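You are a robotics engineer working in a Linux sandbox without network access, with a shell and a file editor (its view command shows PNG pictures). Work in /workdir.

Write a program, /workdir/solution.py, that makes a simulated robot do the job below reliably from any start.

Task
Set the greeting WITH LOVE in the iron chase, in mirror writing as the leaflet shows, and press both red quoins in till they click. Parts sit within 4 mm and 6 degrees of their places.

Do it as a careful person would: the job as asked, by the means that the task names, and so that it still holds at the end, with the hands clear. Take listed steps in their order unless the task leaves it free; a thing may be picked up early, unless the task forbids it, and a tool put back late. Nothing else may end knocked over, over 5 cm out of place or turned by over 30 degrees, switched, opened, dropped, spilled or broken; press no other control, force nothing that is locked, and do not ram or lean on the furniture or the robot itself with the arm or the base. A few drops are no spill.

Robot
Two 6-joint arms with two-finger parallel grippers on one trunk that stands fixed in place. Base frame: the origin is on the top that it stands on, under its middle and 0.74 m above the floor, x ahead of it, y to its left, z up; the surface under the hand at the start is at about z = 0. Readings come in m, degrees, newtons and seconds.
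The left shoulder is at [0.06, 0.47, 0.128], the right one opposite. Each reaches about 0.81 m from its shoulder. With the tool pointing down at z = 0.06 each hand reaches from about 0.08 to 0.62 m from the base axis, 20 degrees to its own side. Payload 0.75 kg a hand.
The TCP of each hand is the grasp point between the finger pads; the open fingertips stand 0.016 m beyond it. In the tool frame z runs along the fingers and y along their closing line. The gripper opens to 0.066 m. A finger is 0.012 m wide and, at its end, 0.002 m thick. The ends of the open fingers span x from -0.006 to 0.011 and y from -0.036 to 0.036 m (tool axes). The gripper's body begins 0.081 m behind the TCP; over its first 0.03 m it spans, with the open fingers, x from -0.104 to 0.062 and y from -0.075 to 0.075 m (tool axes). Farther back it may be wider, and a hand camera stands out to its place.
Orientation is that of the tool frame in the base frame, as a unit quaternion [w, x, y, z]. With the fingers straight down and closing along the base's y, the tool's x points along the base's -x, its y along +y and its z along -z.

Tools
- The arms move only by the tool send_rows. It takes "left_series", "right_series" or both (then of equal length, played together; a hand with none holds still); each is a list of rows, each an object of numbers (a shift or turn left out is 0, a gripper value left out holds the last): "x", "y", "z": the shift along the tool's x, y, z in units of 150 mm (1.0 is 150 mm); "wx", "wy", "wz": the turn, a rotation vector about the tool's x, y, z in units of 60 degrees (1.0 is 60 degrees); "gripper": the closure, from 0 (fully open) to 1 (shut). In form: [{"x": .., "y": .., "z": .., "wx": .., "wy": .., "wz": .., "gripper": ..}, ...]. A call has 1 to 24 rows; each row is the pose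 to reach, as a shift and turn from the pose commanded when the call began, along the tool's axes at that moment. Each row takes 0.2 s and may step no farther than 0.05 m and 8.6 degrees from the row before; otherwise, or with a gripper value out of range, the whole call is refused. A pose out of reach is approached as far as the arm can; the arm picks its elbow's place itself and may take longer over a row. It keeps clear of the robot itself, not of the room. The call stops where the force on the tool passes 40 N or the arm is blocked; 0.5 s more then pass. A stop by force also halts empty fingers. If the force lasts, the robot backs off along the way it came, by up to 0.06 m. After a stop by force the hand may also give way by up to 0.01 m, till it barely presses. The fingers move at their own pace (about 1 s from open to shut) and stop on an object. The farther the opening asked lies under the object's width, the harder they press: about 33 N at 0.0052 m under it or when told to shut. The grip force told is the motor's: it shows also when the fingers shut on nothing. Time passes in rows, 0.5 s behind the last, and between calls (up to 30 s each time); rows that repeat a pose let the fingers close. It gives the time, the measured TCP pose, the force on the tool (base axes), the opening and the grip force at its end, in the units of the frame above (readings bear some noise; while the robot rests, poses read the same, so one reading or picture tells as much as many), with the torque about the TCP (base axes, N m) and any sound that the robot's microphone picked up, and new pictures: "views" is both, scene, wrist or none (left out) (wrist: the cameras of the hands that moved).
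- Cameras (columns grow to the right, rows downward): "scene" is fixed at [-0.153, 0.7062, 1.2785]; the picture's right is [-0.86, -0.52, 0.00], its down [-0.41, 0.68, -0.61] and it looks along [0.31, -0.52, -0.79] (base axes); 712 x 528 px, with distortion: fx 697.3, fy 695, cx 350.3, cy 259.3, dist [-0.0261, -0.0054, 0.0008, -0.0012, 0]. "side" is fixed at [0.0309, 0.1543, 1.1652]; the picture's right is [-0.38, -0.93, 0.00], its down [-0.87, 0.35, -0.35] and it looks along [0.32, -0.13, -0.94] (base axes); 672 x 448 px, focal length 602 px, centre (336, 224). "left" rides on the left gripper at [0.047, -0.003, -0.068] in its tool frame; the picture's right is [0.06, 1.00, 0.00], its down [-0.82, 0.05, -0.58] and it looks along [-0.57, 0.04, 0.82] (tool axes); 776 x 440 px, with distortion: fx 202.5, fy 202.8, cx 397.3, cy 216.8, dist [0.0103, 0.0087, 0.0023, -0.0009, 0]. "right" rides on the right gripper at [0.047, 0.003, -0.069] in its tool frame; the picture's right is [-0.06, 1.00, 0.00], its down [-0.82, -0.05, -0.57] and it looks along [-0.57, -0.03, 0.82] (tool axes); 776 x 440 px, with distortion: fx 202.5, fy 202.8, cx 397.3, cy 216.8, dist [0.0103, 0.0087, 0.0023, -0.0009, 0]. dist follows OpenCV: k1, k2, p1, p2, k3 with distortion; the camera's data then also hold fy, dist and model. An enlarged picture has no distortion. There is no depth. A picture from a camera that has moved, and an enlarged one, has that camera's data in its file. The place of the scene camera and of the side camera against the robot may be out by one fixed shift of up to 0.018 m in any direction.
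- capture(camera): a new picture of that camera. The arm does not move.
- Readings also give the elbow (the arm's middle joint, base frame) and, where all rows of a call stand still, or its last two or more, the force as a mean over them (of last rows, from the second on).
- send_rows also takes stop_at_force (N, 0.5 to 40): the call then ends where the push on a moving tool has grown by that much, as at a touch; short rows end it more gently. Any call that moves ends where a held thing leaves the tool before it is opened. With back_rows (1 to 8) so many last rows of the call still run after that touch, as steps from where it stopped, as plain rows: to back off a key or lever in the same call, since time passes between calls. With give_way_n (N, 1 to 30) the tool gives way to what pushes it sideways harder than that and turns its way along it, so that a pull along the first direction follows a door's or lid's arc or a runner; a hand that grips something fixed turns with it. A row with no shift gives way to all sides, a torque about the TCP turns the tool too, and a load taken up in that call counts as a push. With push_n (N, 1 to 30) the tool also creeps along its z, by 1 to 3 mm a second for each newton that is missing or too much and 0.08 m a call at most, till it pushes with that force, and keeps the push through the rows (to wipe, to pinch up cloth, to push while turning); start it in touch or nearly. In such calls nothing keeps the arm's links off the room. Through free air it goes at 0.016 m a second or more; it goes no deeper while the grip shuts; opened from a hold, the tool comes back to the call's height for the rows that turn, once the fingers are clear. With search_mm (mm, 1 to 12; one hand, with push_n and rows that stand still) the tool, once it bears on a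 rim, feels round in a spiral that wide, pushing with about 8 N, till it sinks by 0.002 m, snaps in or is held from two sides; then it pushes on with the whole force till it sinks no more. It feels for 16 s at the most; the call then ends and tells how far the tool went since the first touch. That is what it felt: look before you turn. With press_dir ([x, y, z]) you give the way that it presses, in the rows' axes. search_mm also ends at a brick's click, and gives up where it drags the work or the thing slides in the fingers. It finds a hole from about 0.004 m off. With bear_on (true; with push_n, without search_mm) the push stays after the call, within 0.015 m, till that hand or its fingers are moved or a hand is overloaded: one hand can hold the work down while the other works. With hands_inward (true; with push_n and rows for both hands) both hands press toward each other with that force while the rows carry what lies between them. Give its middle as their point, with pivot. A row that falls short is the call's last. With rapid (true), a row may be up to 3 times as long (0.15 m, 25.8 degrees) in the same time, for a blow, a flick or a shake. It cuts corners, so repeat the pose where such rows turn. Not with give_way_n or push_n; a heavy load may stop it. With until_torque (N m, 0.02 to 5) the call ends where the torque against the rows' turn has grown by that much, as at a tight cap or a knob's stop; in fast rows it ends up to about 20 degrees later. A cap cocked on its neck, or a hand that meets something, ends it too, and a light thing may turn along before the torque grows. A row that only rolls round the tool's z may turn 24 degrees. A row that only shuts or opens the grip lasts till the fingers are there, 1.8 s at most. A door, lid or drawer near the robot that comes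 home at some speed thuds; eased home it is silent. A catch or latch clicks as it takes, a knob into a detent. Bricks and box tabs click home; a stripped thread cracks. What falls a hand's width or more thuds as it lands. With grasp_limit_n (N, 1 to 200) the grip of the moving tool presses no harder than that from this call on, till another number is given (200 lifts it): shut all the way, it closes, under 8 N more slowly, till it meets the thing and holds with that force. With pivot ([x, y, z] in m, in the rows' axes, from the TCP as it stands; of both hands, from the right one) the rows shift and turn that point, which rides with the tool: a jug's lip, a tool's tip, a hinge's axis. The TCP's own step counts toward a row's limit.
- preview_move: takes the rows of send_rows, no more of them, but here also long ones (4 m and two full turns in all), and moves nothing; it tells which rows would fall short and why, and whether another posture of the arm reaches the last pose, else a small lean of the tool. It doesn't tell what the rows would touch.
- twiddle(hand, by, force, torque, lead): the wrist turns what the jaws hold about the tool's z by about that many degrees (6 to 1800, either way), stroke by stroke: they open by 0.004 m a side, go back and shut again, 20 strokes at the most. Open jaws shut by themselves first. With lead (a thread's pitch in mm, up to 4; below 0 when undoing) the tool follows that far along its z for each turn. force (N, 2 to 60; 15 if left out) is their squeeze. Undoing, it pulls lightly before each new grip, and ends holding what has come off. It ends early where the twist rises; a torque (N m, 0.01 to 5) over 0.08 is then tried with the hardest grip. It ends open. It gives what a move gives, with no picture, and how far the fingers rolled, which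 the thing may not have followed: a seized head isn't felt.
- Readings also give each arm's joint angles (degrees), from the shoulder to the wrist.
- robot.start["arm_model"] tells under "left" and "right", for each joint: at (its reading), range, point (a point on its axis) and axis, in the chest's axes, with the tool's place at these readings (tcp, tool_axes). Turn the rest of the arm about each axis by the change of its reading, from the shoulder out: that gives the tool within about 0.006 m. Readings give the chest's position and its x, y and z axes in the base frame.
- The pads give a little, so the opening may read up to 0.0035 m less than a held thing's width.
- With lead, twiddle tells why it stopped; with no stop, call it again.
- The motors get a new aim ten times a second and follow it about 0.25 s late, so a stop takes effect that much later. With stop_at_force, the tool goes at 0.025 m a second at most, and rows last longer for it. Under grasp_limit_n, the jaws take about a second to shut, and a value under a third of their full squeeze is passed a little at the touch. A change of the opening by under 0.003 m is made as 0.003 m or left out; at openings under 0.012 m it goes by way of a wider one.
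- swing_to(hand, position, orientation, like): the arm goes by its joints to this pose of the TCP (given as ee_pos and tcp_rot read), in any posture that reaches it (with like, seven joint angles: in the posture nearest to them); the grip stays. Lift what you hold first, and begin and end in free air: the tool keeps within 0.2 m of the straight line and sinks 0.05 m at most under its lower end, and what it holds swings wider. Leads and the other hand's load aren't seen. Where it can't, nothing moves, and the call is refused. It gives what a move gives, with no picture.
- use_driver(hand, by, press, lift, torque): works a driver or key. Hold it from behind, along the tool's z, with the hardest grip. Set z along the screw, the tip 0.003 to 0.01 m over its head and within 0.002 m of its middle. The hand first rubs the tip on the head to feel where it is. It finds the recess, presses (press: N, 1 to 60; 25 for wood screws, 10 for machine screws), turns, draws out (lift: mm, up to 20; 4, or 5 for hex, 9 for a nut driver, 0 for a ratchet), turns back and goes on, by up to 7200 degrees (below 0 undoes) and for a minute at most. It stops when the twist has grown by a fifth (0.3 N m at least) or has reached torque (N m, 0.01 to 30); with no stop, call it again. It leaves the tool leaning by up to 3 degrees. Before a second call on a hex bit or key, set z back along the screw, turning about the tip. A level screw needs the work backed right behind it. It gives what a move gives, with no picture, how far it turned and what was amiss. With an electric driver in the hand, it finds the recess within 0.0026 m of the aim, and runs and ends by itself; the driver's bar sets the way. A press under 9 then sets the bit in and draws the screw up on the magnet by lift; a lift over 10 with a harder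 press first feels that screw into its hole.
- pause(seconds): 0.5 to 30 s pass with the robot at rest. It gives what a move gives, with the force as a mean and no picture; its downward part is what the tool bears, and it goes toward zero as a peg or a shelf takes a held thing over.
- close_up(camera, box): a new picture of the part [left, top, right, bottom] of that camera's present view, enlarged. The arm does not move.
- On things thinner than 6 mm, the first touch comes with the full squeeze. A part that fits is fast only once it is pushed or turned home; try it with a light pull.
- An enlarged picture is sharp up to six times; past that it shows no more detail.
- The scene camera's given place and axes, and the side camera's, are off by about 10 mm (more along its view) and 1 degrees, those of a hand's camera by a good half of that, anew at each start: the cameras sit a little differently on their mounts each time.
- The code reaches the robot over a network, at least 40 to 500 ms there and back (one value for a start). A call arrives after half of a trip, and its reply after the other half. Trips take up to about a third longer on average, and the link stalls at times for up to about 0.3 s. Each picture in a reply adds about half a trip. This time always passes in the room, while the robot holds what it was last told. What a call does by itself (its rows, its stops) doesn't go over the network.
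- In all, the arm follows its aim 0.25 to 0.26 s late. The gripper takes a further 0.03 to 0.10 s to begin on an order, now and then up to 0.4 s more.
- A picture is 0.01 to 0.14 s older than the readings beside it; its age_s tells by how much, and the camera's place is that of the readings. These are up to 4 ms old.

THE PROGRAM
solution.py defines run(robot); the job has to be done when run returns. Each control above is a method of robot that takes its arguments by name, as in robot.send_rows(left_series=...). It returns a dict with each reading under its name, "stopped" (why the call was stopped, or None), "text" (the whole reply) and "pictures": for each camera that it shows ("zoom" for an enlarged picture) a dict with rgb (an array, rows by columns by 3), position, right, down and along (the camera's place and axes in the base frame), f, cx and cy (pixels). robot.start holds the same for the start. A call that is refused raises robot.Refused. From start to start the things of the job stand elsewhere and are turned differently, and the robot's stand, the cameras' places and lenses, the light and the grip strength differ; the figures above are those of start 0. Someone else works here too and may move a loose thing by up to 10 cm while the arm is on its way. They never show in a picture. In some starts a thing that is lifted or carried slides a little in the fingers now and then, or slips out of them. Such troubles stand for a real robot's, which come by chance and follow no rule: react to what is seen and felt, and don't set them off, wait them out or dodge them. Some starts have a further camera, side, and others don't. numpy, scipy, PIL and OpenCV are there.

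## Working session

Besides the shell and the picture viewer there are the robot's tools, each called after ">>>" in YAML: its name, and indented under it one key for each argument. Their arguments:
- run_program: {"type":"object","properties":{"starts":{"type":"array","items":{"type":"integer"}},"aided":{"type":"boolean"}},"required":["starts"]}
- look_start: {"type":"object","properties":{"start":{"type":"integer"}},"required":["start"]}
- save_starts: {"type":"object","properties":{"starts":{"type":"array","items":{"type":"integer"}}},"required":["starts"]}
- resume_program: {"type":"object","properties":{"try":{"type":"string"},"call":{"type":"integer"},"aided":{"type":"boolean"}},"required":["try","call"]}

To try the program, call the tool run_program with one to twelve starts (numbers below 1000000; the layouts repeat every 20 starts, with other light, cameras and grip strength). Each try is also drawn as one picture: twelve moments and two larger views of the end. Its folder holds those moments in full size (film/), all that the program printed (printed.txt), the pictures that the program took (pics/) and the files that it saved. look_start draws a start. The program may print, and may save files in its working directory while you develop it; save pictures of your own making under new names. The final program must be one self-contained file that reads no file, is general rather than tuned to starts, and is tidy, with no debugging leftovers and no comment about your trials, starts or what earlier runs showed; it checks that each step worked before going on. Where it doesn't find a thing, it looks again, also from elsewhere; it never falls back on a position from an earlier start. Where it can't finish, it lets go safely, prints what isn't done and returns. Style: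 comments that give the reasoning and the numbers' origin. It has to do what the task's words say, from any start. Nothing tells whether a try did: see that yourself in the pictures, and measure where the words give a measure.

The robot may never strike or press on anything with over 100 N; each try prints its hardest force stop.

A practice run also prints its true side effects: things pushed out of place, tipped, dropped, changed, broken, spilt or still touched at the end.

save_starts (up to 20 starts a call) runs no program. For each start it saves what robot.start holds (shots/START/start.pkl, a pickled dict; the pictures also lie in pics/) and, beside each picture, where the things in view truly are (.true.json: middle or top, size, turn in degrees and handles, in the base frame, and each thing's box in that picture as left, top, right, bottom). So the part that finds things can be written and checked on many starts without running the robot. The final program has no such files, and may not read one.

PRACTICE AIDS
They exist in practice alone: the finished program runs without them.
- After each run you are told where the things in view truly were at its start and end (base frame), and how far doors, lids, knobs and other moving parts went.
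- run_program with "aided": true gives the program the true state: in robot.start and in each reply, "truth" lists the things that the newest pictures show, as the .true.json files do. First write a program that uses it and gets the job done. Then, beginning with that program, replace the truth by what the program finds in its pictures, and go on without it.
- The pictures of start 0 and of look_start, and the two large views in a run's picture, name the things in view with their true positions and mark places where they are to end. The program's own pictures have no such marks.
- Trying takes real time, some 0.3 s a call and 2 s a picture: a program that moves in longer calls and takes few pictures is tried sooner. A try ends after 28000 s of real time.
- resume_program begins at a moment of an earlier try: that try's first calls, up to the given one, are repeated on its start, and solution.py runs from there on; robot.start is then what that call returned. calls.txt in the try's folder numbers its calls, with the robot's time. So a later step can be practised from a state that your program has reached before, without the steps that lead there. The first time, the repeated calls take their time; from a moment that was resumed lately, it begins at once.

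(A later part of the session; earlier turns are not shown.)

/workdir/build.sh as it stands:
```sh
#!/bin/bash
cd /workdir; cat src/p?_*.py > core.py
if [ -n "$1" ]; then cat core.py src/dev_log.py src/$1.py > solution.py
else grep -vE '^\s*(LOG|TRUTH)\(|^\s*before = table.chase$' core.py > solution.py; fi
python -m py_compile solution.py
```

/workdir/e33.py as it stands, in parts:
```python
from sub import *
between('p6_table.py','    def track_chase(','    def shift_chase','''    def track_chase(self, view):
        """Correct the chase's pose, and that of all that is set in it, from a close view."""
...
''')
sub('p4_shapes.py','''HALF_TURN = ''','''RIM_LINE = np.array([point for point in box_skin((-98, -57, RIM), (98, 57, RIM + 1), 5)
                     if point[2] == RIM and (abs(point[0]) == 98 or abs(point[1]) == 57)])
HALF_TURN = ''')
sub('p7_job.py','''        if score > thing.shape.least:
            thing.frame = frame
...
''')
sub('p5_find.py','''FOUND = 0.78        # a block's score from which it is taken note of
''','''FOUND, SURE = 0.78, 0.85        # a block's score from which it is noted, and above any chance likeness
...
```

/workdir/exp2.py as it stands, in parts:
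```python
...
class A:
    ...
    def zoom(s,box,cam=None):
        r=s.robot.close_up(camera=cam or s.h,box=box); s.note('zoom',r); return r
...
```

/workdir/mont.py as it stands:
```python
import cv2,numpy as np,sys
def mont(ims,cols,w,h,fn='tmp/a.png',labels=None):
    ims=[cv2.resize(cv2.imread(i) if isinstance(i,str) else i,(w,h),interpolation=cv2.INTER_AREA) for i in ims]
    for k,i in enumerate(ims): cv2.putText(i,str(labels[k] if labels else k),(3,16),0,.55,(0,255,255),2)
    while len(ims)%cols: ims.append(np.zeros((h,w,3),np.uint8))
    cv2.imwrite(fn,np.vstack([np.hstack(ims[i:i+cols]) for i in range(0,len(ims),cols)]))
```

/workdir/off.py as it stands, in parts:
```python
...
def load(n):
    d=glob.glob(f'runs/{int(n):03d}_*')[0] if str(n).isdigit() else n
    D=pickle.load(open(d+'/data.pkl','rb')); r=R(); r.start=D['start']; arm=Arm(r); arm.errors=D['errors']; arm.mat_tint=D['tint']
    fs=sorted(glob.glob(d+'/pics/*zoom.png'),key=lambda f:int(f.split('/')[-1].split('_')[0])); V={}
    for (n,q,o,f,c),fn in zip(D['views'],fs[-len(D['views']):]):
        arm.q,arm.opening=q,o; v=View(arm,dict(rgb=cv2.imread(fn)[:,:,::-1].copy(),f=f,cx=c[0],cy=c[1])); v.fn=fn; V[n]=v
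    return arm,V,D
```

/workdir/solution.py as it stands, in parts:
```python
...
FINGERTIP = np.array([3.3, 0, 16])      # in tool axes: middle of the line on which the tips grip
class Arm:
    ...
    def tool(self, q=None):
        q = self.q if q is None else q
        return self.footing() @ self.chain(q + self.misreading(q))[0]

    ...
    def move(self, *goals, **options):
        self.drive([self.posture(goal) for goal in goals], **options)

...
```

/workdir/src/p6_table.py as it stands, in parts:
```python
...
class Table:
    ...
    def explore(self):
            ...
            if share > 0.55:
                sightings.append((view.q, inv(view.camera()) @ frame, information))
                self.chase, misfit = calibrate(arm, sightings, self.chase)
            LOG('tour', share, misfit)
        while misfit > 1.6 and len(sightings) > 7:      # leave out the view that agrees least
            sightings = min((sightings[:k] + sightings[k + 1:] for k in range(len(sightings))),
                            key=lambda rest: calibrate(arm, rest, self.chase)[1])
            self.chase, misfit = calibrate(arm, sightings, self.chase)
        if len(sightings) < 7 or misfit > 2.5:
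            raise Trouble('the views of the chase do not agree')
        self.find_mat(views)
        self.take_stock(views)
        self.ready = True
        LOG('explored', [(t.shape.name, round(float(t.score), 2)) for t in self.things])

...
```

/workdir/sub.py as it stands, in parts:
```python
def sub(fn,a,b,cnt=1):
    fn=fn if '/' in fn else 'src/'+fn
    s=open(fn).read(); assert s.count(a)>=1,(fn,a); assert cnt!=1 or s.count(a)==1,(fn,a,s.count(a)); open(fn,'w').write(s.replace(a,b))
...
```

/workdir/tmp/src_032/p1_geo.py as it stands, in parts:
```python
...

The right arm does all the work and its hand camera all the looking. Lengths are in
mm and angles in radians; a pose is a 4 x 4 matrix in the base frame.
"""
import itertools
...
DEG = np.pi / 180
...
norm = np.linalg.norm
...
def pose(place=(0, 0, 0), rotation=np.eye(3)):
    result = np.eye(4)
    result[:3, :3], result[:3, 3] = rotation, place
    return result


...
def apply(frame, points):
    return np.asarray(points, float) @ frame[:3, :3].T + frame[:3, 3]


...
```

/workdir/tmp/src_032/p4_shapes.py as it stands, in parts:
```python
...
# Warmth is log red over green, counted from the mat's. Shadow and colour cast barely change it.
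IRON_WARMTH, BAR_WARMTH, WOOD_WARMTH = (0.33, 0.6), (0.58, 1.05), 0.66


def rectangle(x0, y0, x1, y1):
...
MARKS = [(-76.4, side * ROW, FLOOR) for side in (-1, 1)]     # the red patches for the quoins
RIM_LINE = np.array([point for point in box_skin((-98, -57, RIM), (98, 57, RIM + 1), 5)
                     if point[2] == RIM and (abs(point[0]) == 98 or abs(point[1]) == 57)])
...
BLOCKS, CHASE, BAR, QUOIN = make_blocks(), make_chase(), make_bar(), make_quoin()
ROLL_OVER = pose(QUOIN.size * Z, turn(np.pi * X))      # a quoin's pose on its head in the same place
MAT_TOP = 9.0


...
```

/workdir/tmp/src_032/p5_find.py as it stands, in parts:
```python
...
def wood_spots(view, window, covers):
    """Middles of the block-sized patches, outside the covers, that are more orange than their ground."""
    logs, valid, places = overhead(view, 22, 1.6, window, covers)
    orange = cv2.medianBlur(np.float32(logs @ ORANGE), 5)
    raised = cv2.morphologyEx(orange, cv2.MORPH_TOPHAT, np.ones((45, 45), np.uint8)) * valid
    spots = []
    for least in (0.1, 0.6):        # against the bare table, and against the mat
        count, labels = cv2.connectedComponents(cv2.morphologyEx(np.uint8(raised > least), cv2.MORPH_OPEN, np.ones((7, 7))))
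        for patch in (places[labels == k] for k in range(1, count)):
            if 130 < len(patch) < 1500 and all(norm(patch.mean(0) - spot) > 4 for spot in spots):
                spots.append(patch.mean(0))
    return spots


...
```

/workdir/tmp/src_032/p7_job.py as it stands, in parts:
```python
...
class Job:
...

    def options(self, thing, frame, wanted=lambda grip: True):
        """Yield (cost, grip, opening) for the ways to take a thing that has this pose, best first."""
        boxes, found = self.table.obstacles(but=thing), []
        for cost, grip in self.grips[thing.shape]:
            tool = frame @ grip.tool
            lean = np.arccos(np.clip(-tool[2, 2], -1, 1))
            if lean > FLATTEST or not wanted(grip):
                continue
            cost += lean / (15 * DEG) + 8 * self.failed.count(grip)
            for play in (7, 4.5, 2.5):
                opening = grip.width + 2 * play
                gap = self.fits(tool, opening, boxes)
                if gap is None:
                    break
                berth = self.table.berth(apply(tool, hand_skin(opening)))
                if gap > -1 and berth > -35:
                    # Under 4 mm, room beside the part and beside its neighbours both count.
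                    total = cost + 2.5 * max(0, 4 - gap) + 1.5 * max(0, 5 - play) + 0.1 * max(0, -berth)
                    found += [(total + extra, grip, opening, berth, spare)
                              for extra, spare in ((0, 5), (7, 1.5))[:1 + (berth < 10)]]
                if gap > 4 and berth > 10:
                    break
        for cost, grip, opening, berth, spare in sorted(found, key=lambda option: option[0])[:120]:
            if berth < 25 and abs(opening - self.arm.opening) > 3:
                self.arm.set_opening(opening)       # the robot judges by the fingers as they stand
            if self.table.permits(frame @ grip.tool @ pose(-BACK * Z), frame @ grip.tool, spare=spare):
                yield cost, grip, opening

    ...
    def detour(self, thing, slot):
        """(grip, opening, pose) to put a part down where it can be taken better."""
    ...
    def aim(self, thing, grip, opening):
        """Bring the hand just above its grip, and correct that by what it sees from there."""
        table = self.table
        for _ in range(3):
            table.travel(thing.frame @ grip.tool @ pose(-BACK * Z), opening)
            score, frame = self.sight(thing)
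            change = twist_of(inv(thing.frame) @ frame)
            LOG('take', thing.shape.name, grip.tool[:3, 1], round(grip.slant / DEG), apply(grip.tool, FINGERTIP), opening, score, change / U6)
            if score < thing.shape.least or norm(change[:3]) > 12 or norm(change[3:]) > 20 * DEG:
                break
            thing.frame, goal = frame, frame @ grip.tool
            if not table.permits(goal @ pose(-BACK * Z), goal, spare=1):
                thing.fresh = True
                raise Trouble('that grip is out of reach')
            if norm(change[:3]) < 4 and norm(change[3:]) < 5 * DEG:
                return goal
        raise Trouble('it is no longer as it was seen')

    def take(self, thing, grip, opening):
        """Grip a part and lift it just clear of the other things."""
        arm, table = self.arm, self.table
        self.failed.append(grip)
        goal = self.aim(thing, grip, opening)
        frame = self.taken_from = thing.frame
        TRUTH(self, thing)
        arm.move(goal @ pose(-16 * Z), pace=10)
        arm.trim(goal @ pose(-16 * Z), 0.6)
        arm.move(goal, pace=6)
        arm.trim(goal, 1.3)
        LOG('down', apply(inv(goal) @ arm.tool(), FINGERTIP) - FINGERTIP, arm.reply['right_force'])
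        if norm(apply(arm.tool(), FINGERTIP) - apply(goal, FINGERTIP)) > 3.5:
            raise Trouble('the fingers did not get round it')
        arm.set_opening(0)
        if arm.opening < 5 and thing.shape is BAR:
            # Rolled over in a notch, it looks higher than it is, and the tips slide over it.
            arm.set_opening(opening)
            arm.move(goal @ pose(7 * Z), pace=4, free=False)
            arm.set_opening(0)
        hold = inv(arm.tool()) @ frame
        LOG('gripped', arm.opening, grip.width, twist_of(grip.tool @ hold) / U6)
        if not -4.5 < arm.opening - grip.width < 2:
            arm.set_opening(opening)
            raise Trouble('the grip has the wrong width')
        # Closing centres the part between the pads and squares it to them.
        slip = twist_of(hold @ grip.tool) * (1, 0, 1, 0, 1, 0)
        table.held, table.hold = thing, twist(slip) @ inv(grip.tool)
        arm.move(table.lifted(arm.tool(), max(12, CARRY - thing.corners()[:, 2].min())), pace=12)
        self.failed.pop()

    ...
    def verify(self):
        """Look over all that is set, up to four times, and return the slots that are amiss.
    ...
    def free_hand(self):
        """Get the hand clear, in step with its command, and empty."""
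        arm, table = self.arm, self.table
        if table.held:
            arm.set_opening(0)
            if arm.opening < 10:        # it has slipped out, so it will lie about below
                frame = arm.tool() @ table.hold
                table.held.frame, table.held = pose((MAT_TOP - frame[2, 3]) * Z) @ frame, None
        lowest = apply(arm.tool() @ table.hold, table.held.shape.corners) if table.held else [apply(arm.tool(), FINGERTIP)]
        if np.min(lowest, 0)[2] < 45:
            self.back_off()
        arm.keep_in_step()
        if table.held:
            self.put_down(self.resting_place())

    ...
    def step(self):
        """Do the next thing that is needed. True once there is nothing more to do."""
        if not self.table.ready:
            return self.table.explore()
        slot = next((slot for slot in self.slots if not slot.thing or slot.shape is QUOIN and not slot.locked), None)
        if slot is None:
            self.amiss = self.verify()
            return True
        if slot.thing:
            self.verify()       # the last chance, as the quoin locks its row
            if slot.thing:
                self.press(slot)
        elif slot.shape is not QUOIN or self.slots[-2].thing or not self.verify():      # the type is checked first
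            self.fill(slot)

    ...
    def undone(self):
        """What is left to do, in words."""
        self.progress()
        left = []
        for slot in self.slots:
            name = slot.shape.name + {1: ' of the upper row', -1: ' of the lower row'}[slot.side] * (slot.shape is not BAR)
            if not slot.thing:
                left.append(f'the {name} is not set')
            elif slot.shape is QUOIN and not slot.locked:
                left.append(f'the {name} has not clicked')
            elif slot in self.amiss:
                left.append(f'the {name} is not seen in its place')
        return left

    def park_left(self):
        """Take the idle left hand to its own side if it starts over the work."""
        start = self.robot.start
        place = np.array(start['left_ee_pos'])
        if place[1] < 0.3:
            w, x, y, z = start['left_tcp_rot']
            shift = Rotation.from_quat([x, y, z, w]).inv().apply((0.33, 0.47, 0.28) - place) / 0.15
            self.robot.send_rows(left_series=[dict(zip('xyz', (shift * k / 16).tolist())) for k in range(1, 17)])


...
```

```bash
cd /workdir; cat runs/0*/log.txt | grep heard | grep -oE "TEXT [a-z_]+" | sort | uniq -c; cat > e34.py <<'E'
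from sub import *
sub('p1_geo.py','''The right arm does all the work and its hand camera all the looking. Lengths are in
mm and angles in radians; a pose is a 4 x 4 matrix in the base frame.
"""''','''The right arm does all the work and its hand camera all the looking. The gaps in the chase
are about 1 mm, while the readings are out by millimetres and degrees, so:

1. The hand looks over the table, finds the chase, and calibrates arm and camera against it.
2. In the leaflet's order, each part is measured from close by, gripped, measured again in
   the fingers, tipped into its slot, pushed to its walls, let go, and looked at once more.
   A part that can't be set as it lies is first put down elsewhere, or turned over.
3. With all the type checked, each quoin is set and pressed until its click is heard.

After a mishap the hand is freed and looks again. Lengths are in mm and angles in radians;
a pose is a 4 x 4 matrix in the base frame.
"""''')
sub('p5_find.py','''        count, labels = cv2.connectedComponents(cv2.morphologyEx(np.uint8(raised > least), cv2.MORPH_OPEN, np.ones((7, 7))))
        for patch in (places[labels == k] for k in range(1, count)):
''','''        solid = cv2.morphologyEx(np.uint8(raised > least), cv2.MORPH_OPEN, np.ones((7, 7)))
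        count, labels = cv2.connectedComponents(solid)
        for patch in (places[labels == k] for k in range(1, count)):
            # In cells of 1.6 mm: from the smallest face of the I to two blocks side by side.
''')
sub('p7_job.py','''        lowest = apply(arm.tool() @ table.hold, table.held.shape.corners) if table.held else [apply(arm.tool(), FINGERTIP)]
        if np.min(lowest, 0)[2] < 45:
''','''        ends = apply(table.hold, table.held.shape.corners) if table.held else [FINGERTIP]
        if apply(arm.tool(), ends)[:, 2].min() < 45:        # set type stands 39 mm high
''')
sub('p7_job.py','''        left = []
        for slot in self.slots:
            name = slot.shape.name + {1: ' of the upper row', -1: ' of the lower row'}[slot.side] * (slot.shape is not BAR)
''','''        left = []
        for slot in self.slots:
            name = slot.shape.name
            if slot.shape is QUOIN:
                name += ' of WITH' if slot.side > 0 else ' of LOVE'
''')
sub('p7_job.py','''            self.amiss = self.verify()
            return True
''','''            self.amiss = self.verify()
            return self.arm.clicks >= 2     # a catch may have let go meanwhile
''')
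sub('p4_shapes.py','''MAT_TOP = 9.0
''','''MAT_TOP = 9.0       # the thickness of the green board that the kit lies on, here called the mat
''')
sub('p4_shapes.py','''RIM_LINE = np''','''# Points along the rim's top, 3 mm in from its outer edge.
RIM_LINE = np''')
sub('p4_shapes.py','''IRON_WARMTH, BAR_WARMTH, WOOD_WARMTH = (0.33, 0.6), (0.58, 1.05), 0.66
''','''IRON_WARMTH, BAR_WARMTH, WOOD_WARMTH = (0.33, 0.6), (0.58, 1.05), 0.66
MAT_WARMTH = 0.17       # within this of zero is mat: half the way to the coldest iron
''')
import re
for f in ('p5_find.py','p6_table.py'):
    s=open('src/'+f).read(); print(f,s.count('< 0.17')); open('src/'+f,'w').write(s.replace('< 0.17','< MAT_WARMTH'))
sub('p7_job.py','''    def options(self, thing, frame, wanted=lambda grip: True):
        """Yield (cost, grip, opening) for the ways to take a thing that has this pose, best first."""
''','''    def options(self, thing, frame, wanted=lambda grip: True):
        """Yield (cost, grip, opening) for the ways to take a thing that has this pose, best first.

        A cost of 1 stands for 15 degrees of lean, one of 6 for the risk of a detour.
        """
''')
sub('p7_job.py','''        if not -4.5 < arm.opening - grip.width < 2:
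''','''        if not -4.5 < arm.opening - grip.width < 2:     # the pads give by up to 3.5 mm
''')
sub('p7_job.py','''        arm.move(goal @ pose(-16 * Z), pace=10)
''','''        # The aim is made exact while the tips are still above the part.
        arm.move(goal @ pose(-16 * Z), pace=10)
''')
sub('p7_job.py','''            if score < thing.shape.least or norm(change[:3]) > 12 or norm(change[3:]) > 20 * DEG:
''','''            # More than a view's error means that it has been moved, and its neighbours are not known.
            if score < thing.shape.least or norm(change[:3]) > 12 or norm(change[3:]) > 20 * DEG:
''')
sub('p7_job.py','''        if place[1] < 0.3:
''','''        if place[1] < 0.3:      # the work reaches to y = 0.2 m; the goal lies ahead of the left shoulder
''')
sub('p6_table.py','''        if len(sightings) < 7 or misfit > 2.5:
''','''        if len(sightings) < 7 or misfit > 2.5:      # seven views give 42 figures for 24 unknowns
''')
E
python3 e34.py; ./build.sh; awk 'length>120{print FILENAME":"FNR": "length": "$0}' solution.py; grep -n -B1 -A3 "^def find_chase\|^# ------" solution.py | head -70
```

```text
     79 TEXT send_rows
p5_find.py 1
p6_table.py 3
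32-
33:# ---------------------------------------------------------------- geometry
34-
35-def turn(vector):
36-    return cv2.Rodrigues(np.asarray(vector, float))[0]
--
102-
103:# ---------------------------------------------------------------- the arm
104-
105-JOINTS = [0, 1, 3, 4, 5, 6]     # of the seven readings, the third is a dummy
106-# Rows stay well inside the 50 mm and 8.6 degrees allowed, as friction leads come on top.
--
365-
366:# ---------------------------------------------------------------- pictures
367-
368-# Cross-sections of one finger in tool axes, from the task's figures and the hand camera's
369-# pictures: z, then for the inner and the outer face its y from the pad's tip and its range of x.
--
458-
459:# ---------------------------------------------------------------- the things
460-
461-# Sizes are measured from enlarged pictures. A thing's origin is the middle of its underside;
462-# its x runs along the rows of type, its y towards the top of the letters.
--
629-
630:# ---------------------------------------------------------------- finding things
631-
632-SIGN_HEIGHT = 29    # between that of a sign on the mat and one on the bare table
633-NEARLY_KNOWN = (5, 5, 5, 0.15, 0.15, 0.15)      # how far a pose from an earlier view may be out
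--
1016-
1017:# ---------------------------------------------------------------- the table
1018-
1019-def finger_skin():
1020-    """Points on the +y finger when shut, dense near the tip where room is tight."""
--
1527-
1528:# ---------------------------------------------------------------- the job
1529-
1530-class Slot:
1531-    """Where a part belongs, and the way in.
```

```bash
cd /workdir; cp solution.py tmp/final_a.py; md5sum solution.py; ls runs | sed 's/.*start//' | sort -n | uniq | tr '\n' ' '; grep -c "truly" runs/032_start59/printed.txt runs/032_start59/calls.txt
```

```text
52f39c26e5d0f3ba70f01ba36bba23c4  solution.py
0 2 4 7 9 13 16 17 21 23 25 26 28 30 31 32 34 35 37 38 39 40 41 43 44 45 46 47 48 50 52 56 59 runs/032_start59/printed.txt:0
runs/032_start59/calls.txt:0
```

>>> run_program:
  starts: [60,61,62,63,64,65,66,67,68,69]

```text
start 60: the program ran to its end; ended at 1045 s after 878 calls; force stops 0; side effects: none; picture: runs/033_start60/film.png
truly, at the start (base frame, m): iron chase middle [0.326, -0.251, 0.017], turned -4.0 degrees; wooden spacing bar middle [0.485, -0.217, 0.023], turned -90.0 degrees; letter o block middle [0.211, -0.111, 0.021], turned 20.0 degrees; letter t block middle [0.506, 0.03, 0.021], turned 148.0 degrees; heart block middle [0.407, -0.069, 0.021], turned 27.0 degrees; letter w block middle [0.357, -0.148, 0.021], turned -167.0 degrees; letter e block middle [0.386, 0.074, 0.018], turned -57.0 degrees; letter v block middle [0.194, -0.427, 0.019], turned 52.0 degrees; letter h block middle [0.146, -0.323, 0.012], turned -39.0 degrees; letter l block middle [0.178, -0.211, 0.012], turned -88.0 degrees; hexagon block middle [0.263, -0.451, 0.021], turned -75.0 degrees; letter i block middle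 [0.411, -0.159, 0.021], turned 96.0 degrees; red spring quoin middle [0.523, -0.381, 0.019], turned 44.0 degrees; red spring quoin middle [0.555, -0.465, 0.019], turned -123.0 degrees; brown spacer strip middle [0.455, 0.387, 0.021], turned -90.0 degrees; teal back cover middle [0.35, 0.387, 0.037], turned -90.0 degrees
truly, at the end (base frame, m): iron chase middle [0.327, -0.251, 0.017], turned -4.0 degrees; wooden spacing bar middle [0.327, -0.251, 0.022], turned 176.0 degrees; letter o block middle [0.34, -0.281, 0.028], turned -4.0 degrees; letter t block middle [0.345, -0.223, 0.028], turned -4.0 degrees; heart block middle [0.397, -0.285, 0.028], turned -4.0 degrees; letter w block middle [0.396, -0.226, 0.028], turned -4.0 degrees; letter e block middle [0.275, -0.276, 0.028], turned -4.0 degrees; letter v block middle [0.305, -0.279, 0.028], turned -4.0 degrees; letter h block middle [0.315, -0.221, 0.028], turned 176.0 degrees; letter l block middle [0.37, -0.283, 0.028], turned -4.0 degrees; hexagon block middle [0.283, -0.218, 0.028], turned -4.0 degrees; letter i block middle [0.368, -0.224, 0.028], turned -4.0 degrees; red spring quoin middle [0.253, -0.216, 0.026], turned 176.0 degrees; red spring quoin middle [0.249, -0.275, 0.026], turned 176.0 degrees; brown spacer strip middle [0.455, 0.387, 0.021], turned -90.0 degrees; teal back cover middle [0.35, 0.387, 0.037], turned -90.0 degrees
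Done: the greeting is set and both quoins have clicked.

start 61: the program ran to its end; ended at 1014 s after 814 calls; force stops 0; side effects: none; picture: runs/033_start61/film.png
truly, at the start (base frame, m): iron chase middle [0.35, -0.217, 0.017], turned -90.0 degrees; wooden spacing bar middle [0.485, -0.217, 0.023], turned -90.0 degrees; letter o block middle [0.207, -0.133, 0.021], turned 70.0 degrees; letter t block middle [0.531, -0.216, 0.021], turned -30.0 degrees; heart block middle [0.355, 0.05, 0.021], turned -116.0 degrees; letter w block middle [0.5, 0.019, 0.021], turned 34.0 degrees; letter e block middle [0.289, -0.046, 0.021], turned -170.0 degrees; letter v block middle [0.23, -0.332, 0.021], turned 129.0 degrees; letter h block middle [0.436, -0.364, 0.021], turned -108.0 degrees; letter l block middle [0.208, -0.219, 0.021], turned 65.0 degrees; hexagon block middle [0.57, -0.486, 0.018], turned -69.0 degrees; letter i block middle [0.32, -0.453, 0.021], turned 80.0 degrees; red spring quoin middle [0.535, -0.146, 0.019], turned -83.0 degrees; red spring quoin middle [0.209, -0.421, 0.019], turned 2.0 degrees; letter k block middle [0.27, 0.018, 0.021], turned -85.0 degrees; letter f block middle [0.344, -0.377, 0.021], turned -88.0 degrees
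truly, at the end (base frame, m): iron chase middle [0.35, -0.218, 0.017], turned -90.0 degrees; wooden spacing bar middle [0.35, -0.218, 0.022], turned -90.0 degrees; letter o block middle [0.32, -0.233, 0.028], turned 90.0 degrees; letter t block middle [0.379, -0.234, 0.028], turned -90.0 degrees; heart block middle [0.32, -0.29, 0.028], turned -90.0 degrees; letter w block middle [0.379, -0.285, 0.028], turned -90.0 degrees; letter e block middle [0.32, -0.168, 0.028], turned -90.0 degrees; letter v block middle [0.32, -0.198, 0.028], turned -90.0 degrees; letter h block middle [0.379, -0.204, 0.028], turned -90.0 degrees; letter l block middle [0.32, -0.263, 0.028], turned -90.0 degrees; hexagon block middle [0.379, -0.172, 0.028], turned -90.0 degrees; letter i block middle [0.379, -0.257, 0.028], turned 90.0 degrees; red spring quoin middle [0.321, -0.142, 0.026], turned -91.0 degrees; red spring quoin middle [0.379, -0.142, 0.026], turned 90.0 degrees; green project board middle [0.38, -0.217, 0.009], turned -90.0 degrees; letter f block middle [0.344, -0.377, 0.021], turned -88.0 degrees
Trying again: the grip has the wrong width
Done: the greeting is set and both quoins have clicked.

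start 62: the program ran to its end; ended at 966 s after 729 calls; force stops 0; side effects: none; picture: runs/033_start62/film.png
truly, at the start (base frame, m): iron chase middle [0.35, -0.217, 0.017], turned -90.0 degrees; wooden spacing bar middle [0.485, -0.217, 0.023], turned -90.0 degrees; letter o block middle [0.307, -0.076, 0.021], turned -55.0 degrees; letter t block middle [0.258, -0.142, 0.021], turned -81.0 degrees; heart block middle [0.368, 0.082, 0.016], turned 98.0 degrees; letter w block middle [0.535, -0.22, 0.021], turned -161.0 degrees; letter e block middle [0.223, -0.033, 0.021], turned 180.0 degrees; letter v block middle [0.25, -0.334, 0.021], turned 18.0 degrees; letter h block middle [0.187, -0.188, 0.017], turned 99.0 degrees; letter l block middle [0.295, -0.394, 0.021], turned -144.0 degrees; hexagon block middle [0.435, -0.486, 0.021], turned 172.0 degrees; letter i block middle [0.586, -0.479, 0.012], turned 169.0 degrees; red spring quoin middle [0.478, -0.403, 0.019], turned -80.0 degrees; red spring quoin middle [0.527, -0.479, 0.019], turned -13.0 degrees; letter f block middle [0.344, -0.377, 0.021], turned -88.0 degrees; brown spacer strip middle [0.455, 0.387, 0.021], turned -90.0 degrees
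truly, at the end (base frame, m): iron chase middle [0.35, -0.217, 0.017], turned -90.0 degrees; wooden spacing bar middle [0.35, -0.218, 0.022], turned 90.0 degrees; letter o block middle [0.32, -0.232, 0.028], turned -90.0 degrees; letter t block middle [0.379, -0.234, 0.028], turned -90.0 degrees; heart block middle [0.32, -0.289, 0.028], turned -90.0 degrees; letter w block middle [0.379, -0.284, 0.028], turned -90.0 degrees; letter e block middle [0.32, -0.168, 0.028], turned -90.0 degrees; letter v block middle [0.32, -0.198, 0.028], turned -90.0 degrees; letter h block middle [0.379, -0.204, 0.028], turned 90.0 degrees; letter l block middle [0.321, -0.262, 0.028], turned -90.0 degrees; hexagon block middle [0.379, -0.171, 0.028], turned -90.0 degrees; letter i block middle [0.379, -0.256, 0.028], turned 90.0 degrees; red spring quoin middle [0.321, -0.142, 0.026], turned -89.0 degrees; red spring quoin middle [0.379, -0.142, 0.026], turned -91.0 degrees; green project board middle [0.38, -0.217, 0.009], turned -90.0 degrees; letter f block middle [0.344, -0.377, 0.021], turned -88.0 degrees
Done: the greeting is set and both quoins have clicked.

start 63: the program ran to its end; ended at 947 s after 801 calls; force stops 0; side effects: none; picture: runs/033_start63/film.png
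truly, at the start (base frame, m): iron chase middle [0.327, -0.211, 0.017], turned -89.0 degrees; wooden spacing bar middle [0.462, -0.208, 0.023], turned -89.0 degrees; letter o block middle [0.453, 0.066, 0.021], turned 85.0 degrees; letter t block middle [0.407, -0.363, 0.021], turned -49.0 degrees; heart block middle [0.157, -0.102, 0.017], turned -49.0 degrees; letter w block middle [0.185, -0.014, 0.021], turned 13.0 degrees; letter e block middle [0.477, 0.012, 0.021], turned 155.0 degrees; letter v block middle [0.201, -0.175, 0.021], turned -160.0 degrees; letter h block middle [0.306, -0.486, 0.021], turned 47.0 degrees; letter l block middle [0.233, -0.275, 0.021], turned 151.0 degrees; hexagon block middle [0.505, -0.219, 0.021], turned 4.0 degrees; letter i block middle [0.195, -0.404, 0.021], turned 20.0 degrees; red spring quoin middle [0.268, -0.351, 0.019], turned -103.0 degrees; red spring quoin middle [0.473, -0.481, 0.019], turned -134.0 degrees; letter f block middle [0.324, -0.371, 0.021], turned -87.0 degrees; brown spacer strip middle [0.455, 0.387, 0.021], turned -90.0 degrees
truly, at the end (base frame, m): iron chase middle [0.327, -0.211, 0.017], turned -89.0 degrees; wooden spacing bar middle [0.328, -0.211, 0.022], turned -89.0 degrees; letter o block middle [0.298, -0.227, 0.028], turned 91.0 degrees; letter t block middle [0.357, -0.227, 0.028], turned -89.0 degrees; heart block middle [0.299, -0.284, 0.028], turned -89.0 degrees; letter w block middle [0.358, -0.278, 0.028], turned -89.0 degrees; letter e block middle [0.297, -0.162, 0.028], turned -89.0 degrees; letter v block middle [0.298, -0.192, 0.028], turned -89.0 degrees; letter h block middle [0.356, -0.197, 0.028], turned -89.0 degrees; letter l block middle [0.298, -0.257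, 0.028], turned -89.0 degrees; hexagon block middle [0.356, -0.164, 0.028], turned -89.0 degrees; letter i block middle [0.357, -0.25, 0.028], turned 91.0 degrees; red spring quoin middle [0.355, -0.135, 0.026], turned -89.0 degrees; red spring quoin middle [0.297, -0.136, 0.026], turned -89.0 degrees; green project board middle [0.357, -0.21, 0.009], turned -89.0 degrees; letter f block middle [0.324, -0.371, 0.021], turned -87.0 degrees
Trying again: the arm stopped: stopped in row 7 (right hand): the held thing left the tool; the commanded pose is now the measured one
Trying again: it does not lie in its place
Trying again: the fingers did not get round it
Done: the greeting is set and both quoins have clicked.

start 64: the program ran to its end; ended at 1164 s after 817 calls; force stops 0; side effects: none; picture: runs/033_start64/film.png
truly, at the start (base frame, m): iron chase middle [0.35, -0.217, 0.017], turned -90.0 degrees; wooden spacing bar middle [0.485, -0.217, 0.023], turned -90.0 degrees; letter o block middle [0.146, -0.178, 0.012], turned -111.0 degrees; letter t block middle [0.498, 0.064, 0.021], turned 59.0 degrees; heart block middle [0.395, 0.028, 0.021], turned -174.0 degrees; letter w block middle [0.241, -0.234, 0.021], turned -163.0 degrees; letter e block middle [0.419, -0.066, 0.021], turned -77.0 degrees; letter v block middle [0.205, -0.092, 0.021], turned 136.0 degrees; letter h block middle [0.184, -0.428, 0.016], turned 8.0 degrees; letter l block middle [0.216, -0.331, 0.021], turned 56.0 degrees; hexagon block middle [0.279, -0.439, 0.021], turned 45.0 degrees; letter i block middle [0.434, -0.354, 0.021], turned -157.0 degrees; red spring quoin middle [0.478, -0.395, 0.019], turned -163.0 degrees; red spring quoin middle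 [0.188, -0.477, 0.015], turned 82.0 degrees; letter f block middle [0.344, -0.377, 0.021], turned -88.0 degrees; brown spacer strip middle [0.455, 0.387, 0.021], turned -90.0 degrees
truly, at the end (base frame, m): iron chase middle [0.35, -0.218, 0.017], turned -90.0 degrees; wooden spacing bar middle [0.35, -0.218, 0.022], turned 90.0 degrees; letter o block middle [0.321, -0.233, 0.028], turned -90.0 degrees; letter t block middle [0.379, -0.234, 0.028], turned -90.0 degrees; heart block middle [0.321, -0.29, 0.028], turned -90.0 degrees; letter w block middle [0.379, -0.285, 0.028], turned -90.0 degrees; letter e block middle [0.321, -0.168, 0.028], turned -90.0 degrees; letter v block middle [0.321, -0.198, 0.028], turned -90.0 degrees; letter h block middle [0.379, -0.204, 0.028], turned 90.0 degrees; letter l block middle [0.32, -0.263, 0.028], turned -90.0 degrees; hexagon block middle [0.379, -0.172, 0.028], turned -90.0 degrees; letter i block middle [0.379, -0.257, 0.028], turned 90.0 degrees; red spring quoin middle [0.321, -0.142, 0.026], turned -89.0 degrees; red spring quoin middle [0.379, -0.142, 0.026], turned 90.0 degrees; green project board middle [0.38, -0.217, 0.009], turned -90.0 degrees; letter f block middle [0.344, -0.377, 0.021], turned -88.0 degrees
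Trying again: the arm stopped: stopped in row 7 (right hand): the held thing left the tool; the commanded pose is now the measured one
Trying again: the arm stopped: stopped in row 1 (right hand): the held thing left the tool; the commanded pose is now the measured one
Done: the greeting is set and both quoins have clicked.

start 65: the program ran to its end; ended at 1152 s after 833 calls; force stops 0; side effects: none; picture: runs/033_start65/film.png
truly, at the start (base frame, m): iron chase middle [0.35, -0.217, 0.017], turned -90.0 degrees; wooden spacing bar middle [0.485, -0.217, 0.023], turned -90.0 degrees; letter o block middle [0.231, -0.072, 0.021], turned 79.0 degrees; letter t block middle [0.41, -0.004, 0.021], turned -47.0 degrees; heart block middle [0.292, 0.081, 0.017], turned 80.0 degrees; letter w block middle [0.164, -0.231, 0.012], turned 94.0 degrees; letter e block middle [0.491, -0.003, 0.021], turned 142.0 degrees; letter v block middle [0.178, -0.34, 0.016], turned 127.0 degrees; letter h block middle [0.441, -0.333, 0.021], turned 2.0 degrees; letter l block middle [0.27, -0.383, 0.021], turned -46.0 degrees; hexagon block middle [0.234, -0.161, 0.021], turned -49.0 degrees; letter i block middle [0.44, -0.221, 0.021], turned -169.0 degrees; red spring quoin middle [0.185, -0.409, 0.014], turned -54.0 degrees; red spring quoin middle [0.499, -0.417, 0.019], turned 138.0 degrees; brown spacer strip middle [0.455, 0.387, 0.021], turned -90.0 degrees; teal back cover middle [0.35, 0.387, 0.037], turned -90.0 degrees
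truly, at the end (base frame, m): iron chase middle [0.35, -0.218, 0.017], turned -90.0 degrees; wooden spacing bar middle [0.35, -0.218, 0.022], turned -90.0 degrees; letter o block middle [0.32, -0.233, 0.028], turned 90.0 degrees; letter t block middle [0.379, -0.234, 0.028], turned -90.0 degrees; heart block middle [0.32, -0.29, 0.028], turned -90.0 degrees; letter w block middle [0.379, -0.285, 0.028], turned -90.0 degrees; letter e block middle [0.32, -0.168, 0.028], turned -90.0 degrees; letter v block middle [0.32, -0.198, 0.028], turned -90.0 degrees; letter h block middle [0.379, -0.204, 0.028], turned 90.0 degrees; letter l block middle [0.32, -0.263, 0.028], turned -90.0 degrees; hexagon block middle [0.379, -0.172, 0.028], turned 90.0 degrees; letter i block middle [0.379, -0.257, 0.028], turned -90.0 degrees; red spring quoin middle [0.321, -0.142, 0.026], turned -91.0 degrees; red spring quoin middle [0.379, -0.142, 0.026], turned 91.0 degrees; green project board middle [0.38, -0.217, 0.009], turned -90.0 degrees; brown spacer strip middle [0.455, 0.387, 0.021], turned -90.0 degrees
Trying again: that grip is out of reach
Done: the greeting is set and both quoins have clicked.

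start 66: the program ran to its end; ended at 960 s after 652 calls; force stops 0; side effects: none; picture: runs/033_start66/film.png
truly, at the start (base frame, m): iron chase middle [0.35, -0.317, 0.017], turned -90.0 degrees; wooden spacing bar middle [0.485, -0.317, 0.023], turned -90.0 degrees; letter o block middle [0.134, -0.219, 0.012], turned -77.0 degrees; letter t block middle [0.312, -0.024, 0.018], turned -58.0 degrees; heart block middle [0.177, -0.106, 0.012], turned -163.0 degrees; letter w block middle [0.359, -0.123, 0.021], turned 131.0 degrees; letter e block middle [0.524, -0.08, 0.021], turned 17.0 degrees; letter v block middle [0.418, -0.502, 0.021], turned 100.0 degrees; letter h block middle [0.189, -0.597, 0.017], turned -74.0 degrees; letter l block middle [0.239, -0.348, 0.021], turned -8.0 degrees; hexagon block middle [0.232, -0.271, 0.021], turned -106.0 degrees; letter i block middle [0.268, -0.524, 0.021], turned 120.0 degrees; red spring quoin middle [0.22, -0.398, 0.019], turned -179.0 degrees; red spring quoin middle [0.536, -0.589, 0.019], turned 25.0 degrees; teal front cover middle [0.428, 0.482, 0.024], turned -90.0 degrees; blue album page middle [0.341, 0.482, 0.023], turned -90.0 degrees
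truly, at the end (base frame, m): iron chase middle [0.35, -0.317, 0.017], turned -90.0 degrees; wooden spacing bar middle [0.35, -0.318, 0.022], turned -90.0 degrees; letter o block middle [0.321, -0.333, 0.028], turned -90.0 degrees; letter t block middle [0.379, -0.334, 0.028], turned -90.0 degrees; heart block middle [0.321, -0.39, 0.028], turned -90.0 degrees; letter w block middle [0.379, -0.384, 0.028], turned -90.0 degrees; letter e block middle [0.32, -0.268, 0.028], turned -90.0 degrees; letter v block middle [0.32, -0.298, 0.028], turned -90.0 degrees; letter h block middle [0.379, -0.304, 0.028], turned 90.0 degrees; letter l block middle [0.321, -0.363, 0.028], turned -90.0 degrees; hexagon block middle [0.38, -0.271, 0.028], turned -90.0 degrees; letter i block middle [0.379, -0.356, 0.028], turned -90.0 degrees; red spring quoin middle [0.321, -0.242, 0.026], turned -90.0 degrees; red spring quoin middle [0.379, -0.242, 0.026], turned 90.0 degrees; teal front cover middle [0.428, 0.482, 0.024], turned -90.0 degrees; green project board middle [0.38, -0.317, 0.009], turned -90.0 degrees
Done: the greeting is set and both quoins have clicked.

start 67: the program ran to its end; ended at 1857 s after 1837 calls; force stops 0; side effects: none; picture: runs/033_start67/film.png
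truly, at the start (base frame, m): iron chase middle [0.35, -0.217, 0.017], turned -90.0 degrees; wooden spacing bar middle [0.485, -0.217, 0.023], turned -90.0 degrees; letter o block middle [0.393, -0.049, 0.021], turned 122.0 degrees; letter t block middle [0.441, -0.189, 0.021], turned 91.0 degrees; heart block middle [0.212, 0.018, 0.021], turned -90.0 degrees; letter w block middle [0.215, -0.221, 0.021], turned -47.0 degrees; letter e block middle [0.497, 0.044, 0.021], turned -162.0 degrees; letter v block middle [0.21, -0.124, 0.021], turned -176.0 degrees; letter h block middle [0.243, -0.477, 0.021], turned 153.0 degrees; letter l block middle [0.237, -0.279, 0.021], turned 170.0 degrees; hexagon block middle [0.348, -0.464, 0.021], turned -97.0 degrees; letter i block middle [0.499, -0.354, 0.021], turned 81.0 degrees; red spring quoin middle [0.247, -0.354, 0.019], turned -38.0 degrees; red spring quoin middle [0.172, -0.408, 0.011], turned -28.0 degrees; brown spacer strip middle [0.455, 0.387, 0.021], turned -90.0 degrees; teal back cover middle [0.35, 0.387, 0.037], turned -90.0 degrees
truly, at the end (base frame, m): iron chase middle [0.35, -0.217, 0.017], turned -90.0 degrees; wooden spacing bar middle [0.35, -0.218, 0.022], turned -90.0 degrees; letter o block middle [0.32, -0.232, 0.028], turned -90.0 degrees; letter t block middle [0.379, -0.234, 0.028], turned -90.0 degrees; heart block middle [0.321, -0.289, 0.028], turned -90.0 degrees; letter w block middle [0.379, -0.284, 0.028], turned -90.0 degrees; letter e block middle [0.32, -0.168, 0.028], turned -90.0 degrees; letter v block middle [0.32, -0.198, 0.028], turned -90.0 degrees; letter h block middle [0.379, -0.204, 0.028], turned 90.0 degrees; letter l block middle [0.321, -0.262, 0.028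], turned -90.0 degrees; hexagon block middle [0.379, -0.171, 0.028], turned -90.0 degrees; letter i block middle [0.379, -0.256, 0.028], turned 90.0 degrees; red spring quoin middle [0.379, -0.142, 0.026], turned -90.0 degrees; red spring quoin middle [0.242, -0.222, 0.02], turned 177.0 degrees; green project board middle [0.38, -0.217, 0.009], turned -90.0 degrees; brown spacer strip middle [0.455, 0.387, 0.021], turned -90.0 degrees
Trying again: it is no longer as it was seen
Trying again: it lies the other way up
Trying again: it is no longer as it was seen
Trying again: it lies the other way up
Trying again: it is no longer as it was seen
Trying again: it lies the other way up
Trying again: it is no longer as it was seen
Trying again: it lies the other way up
Trying again: it is no longer as it was seen
Trying again: it is no longer as it was seen
Trying again: it lies the other way up
Trying again: it is no longer as it was seen
Trying again: it lies the other way up
Trying again: it is no longer as it was seen
Trying again: it lies the other way up
Trying again: it is no longer as it was seen
Trying again: it is no longer as it was seen
Trying again: it is no longer as it was seen
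Trying again: it is no longer as it was seen
Trying again: it lies the other way up
Giving up: no headway
Not done: the quoin of LOVE is not set

start 68: the program ran to its end; ended at 946 s after 709 calls; force stops 0; side effects: none; picture: runs/033_start68/film.png
truly, at the start (base frame, m): iron chase middle [0.35, -0.217, 0.017], turned -90.0 degrees; wooden spacing bar middle [0.485, -0.217, 0.023], turned -90.0 degrees; letter o block middle [0.237, -0.173, 0.021], turned 173.0 degrees; letter t block middle [0.256, -0.096, 0.021], turned 93.0 degrees; heart block middle [0.44, -0.178, 0.021], turned -178.0 degrees; letter w block middle [0.433, -0.036, 0.021], turned 134.0 degrees; letter e block middle [0.508, 0.007, 0.021], turned -18.0 degrees; letter v block middle [0.472, -0.4, 0.021], turned 18.0 degrees; letter h block middle [0.236, -0.347, 0.021], turned 99.0 degrees; letter l block middle [0.13, -0.288, 0.012], turned 80.0 degrees; hexagon block middle [0.416, -0.47, 0.021], turned 118.0 degrees; letter i block middle [0.257, -0.498, 0.021], turned 68.0 degrees; red spring quoin middle [0.442, -0.31, 0.019], turned 146.0 degrees; red spring quoin middle [0.528, -0.268, 0.019], turned -86.0 degrees; brown spacer strip middle [0.455, 0.387, 0.021], turned -90.0 degrees; teal back cover middle [0.35, 0.387, 0.037], turned -90.0 degrees
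truly, at the end (base frame, m): iron chase middle [0.35, -0.217, 0.017], turned -90.0 degrees; wooden spacing bar middle [0.35, -0.217, 0.022], turned -90.0 degrees; letter o block middle [0.32, -0.233, 0.028], turned 90.0 degrees; letter t block middle [0.379, -0.234, 0.028], turned -90.0 degrees; heart block middle [0.321, -0.29, 0.028], turned -90.0 degrees; letter w block middle [0.379, -0.284, 0.028], turned -90.0 degrees; letter e block middle [0.32, -0.168, 0.028], turned -90.0 degrees; letter v block middle [0.32, -0.198, 0.028], turned -90.0 degrees; letter h block middle [0.379, -0.204, 0.028], turned -90.0 degrees; letter l block middle [0.32, -0.263, 0.028], turned -90.0 degrees; hexagon block middle [0.379, -0.171, 0.028], turned 90.0 degrees; letter i block middle [0.379, -0.256, 0.028], turned -90.0 degrees; red spring quoin middle [0.321, -0.142, 0.026], turned 89.0 degrees; red spring quoin middle [0.379, -0.142, 0.026], turned -90.0 degrees; brown spacer strip middle [0.455, 0.387, 0.021], turned -90.0 degrees; teal back cover middle [0.35, 0.387, 0.037], turned -90.0 degrees
Done: the greeting is set and both quoins have clicked.

start 69: the program ran to its end; ended at 1145 s after 710 calls; force stops 0; side effects: none; picture: runs/033_start69/film.png
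truly, at the start (base frame, m): iron chase middle [0.35, -0.217, 0.017], turned -90.0 degrees; wooden spacing bar middle [0.485, -0.217, 0.023], turned -90.0 degrees; letter o block middle [0.459, 0.046, 0.021], turned -3.0 degrees; letter t block middle [0.23, -0.218, 0.021], turned 97.0 degrees; heart block middle [0.519, 0.004, 0.021], turned -34.0 degrees; letter w block middle [0.202, -0.115, 0.021], turned -14.0 degrees; letter e block middle [0.192, -0.003, 0.018], turned 145.0 degrees; letter v block middle [0.23, -0.271, 0.021], turned 96.0 degrees; letter h block middle [0.34, -0.428, 0.021], turned 100.0 degrees; letter l block middle [0.105, -0.218, 0.012], turned -2.0 degrees; hexagon block middle [0.208, -0.447, 0.021], turned 21.0 degrees; letter i block middle [0.486, -0.39, 0.021], turned -114.0 degrees; red spring quoin middle [0.258, -0.384, 0.019], turned 64.0 degrees; red spring quoin middle [0.539, -0.319, 0.019], turned -141.0 degrees; letter f block middle [0.344, -0.377, 0.021], turned -88.0 degrees; brown spacer strip middle [0.455, 0.387, 0.021], turned -90.0 degrees
truly, at the end (base frame, m): iron chase middle [0.35, -0.219, 0.017], turned -90.0 degrees; wooden spacing bar middle [0.35, -0.219, 0.022], turned -90.0 degrees; letter o block middle [0.321, -0.235, 0.028], turned 90.0 degrees; letter t block middle [0.38, -0.236, 0.028], turned -90.0 degrees; heart block middle [0.321, -0.292, 0.028], turned -90.0 degrees; letter w block middle [0.38, -0.286, 0.028], turned -90.0 degrees; letter e block middle [0.32, -0.17, 0.028], turned -90.0 degrees; letter v block middle [0.32, -0.2, 0.028], turned -90.0 degrees; letter h block middle [0.38, -0.206, 0.028], turned -90.0 degrees; letter l block middle [0.321, -0.265, 0.028], turned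 -90.0 degrees; hexagon block middle [0.379, -0.173, 0.028], turned 90.0 degrees; letter i block middle [0.38, -0.258, 0.028], turned -90.0 degrees; red spring quoin middle [0.321, -0.144, 0.026], turned 90.0 degrees; red spring quoin middle [0.379, -0.144, 0.026], turned 90.0 degrees; green project board middle [0.38, -0.217, 0.009], turned -90.0 degrees; letter f block middle [0.344, -0.377, 0.021], turned -88.0 degrees
Done: the greeting is set and both quoins have clicked.
```

```bash
cd /workdir; ls runs/033_start67/pics | wc -l; cat > t34.py <<'E'
from off import *
d=sys.argv[1]; fs=sorted(glob.glob(d+'/pics/*zoom.png'),key=lambda f:int(f.split('/')[-1].split('_')[0]))
J=[json.load(open(f[:-4]+'.json')) for f in fs]
print(J[-1])
for f,j in zip(fs,J):
    n=int(f.split('/')[-1].split('_')[0])
    if int(sys.argv[2])<=n<=int(sys.argv[3]): print(n,round(j['f']),np.round(np.array(j['position'])*1000),end='; ')
E
python3 t34.py runs/033_start67 95 175
```

```text
492
{'position': [0.1896, -0.2188, 0.1437], 'right': [-0.0049, -1.0, -0.0089], 'down': [-0.9775, 0.0066, -0.2109], 'along': [0.2109, 0.0076, -0.9775], 'f': 1219.4, 'cx': 386.4, 'cy': 547.9, 'age_s': 0.023}
109 334 [ 333. -259.  138.]; 110 334 [ 333. -259.  138.]; 128 451 [ 343. -229.  259.]; 132 474 [ 213. -230.  198.]; 137 925 [ 192. -189.  151.]; 154 391 [ 364. -238.  146.]; 155 717 [ 364. -238.  146.]; 169 428 [ 381. -243.  156.]; 175 481 [ 499. -362.  195.]; 
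```

```bash
cd /workdir; python3 - <<'E'
from off import *
d='runs/033_start67'; fs=sorted(glob.glob(d+'/pics/*zoom.png'),key=lambda f:int(f.split('/')[-1].split('_')[0]))
N=[int(f.split('/')[-1].split('_')[0]) for f in fs]
S=[(n,f) for n,f in zip(N,fs) if n>560 and json.load(open(f[:-4]+'.json'))['f']>450]
print([(n,round(json.load(open(f[:-4]+'.json'))['f'])) for n,f in S][:70])
S2=[s for s in S if json.load(open(s[1][:-4]+'.json'))['f']>800]
S2=S2[-12:]
mont([f for n,f in S2],4,388,220,labels=[n for n,f in S2])
E
```

```text
[(566, 1212), (581, 1009), (598, 457), (624, 470), (786, 1056), (838, 1219), (843, 453), (877, 1210), (911, 452), (915, 453), (923, 459), (957, 1213), (996, 1219), (1001, 453), (1005, 473), (1039, 1219), (1085, 457), (1119, 1212), (1123, 1210), (1127, 451), (1131, 465), (1165, 1212), (1204, 1210), (1250, 461), (1283, 1219), (1287, 1219), (1295, 465), (1329, 1219), (1368, 1210), (1405, 453), (1413, 458), (1419, 473), (1432, 464), (1466, 1219), (1471, 451), (1504, 1212), (1510, 452), (1514, 462), (1548, 1213), (1594, 471), (1649, 1212), (1654, 452), (1658, 461), (1702, 1210), (1706, 452), (1710, 471), (1755, 1029), (1792, 451), (1800, 460), (1805, 472), (1818, 466), (1864, 1035), (1868, 452), (1872, 467), (1906, 1219)]
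```

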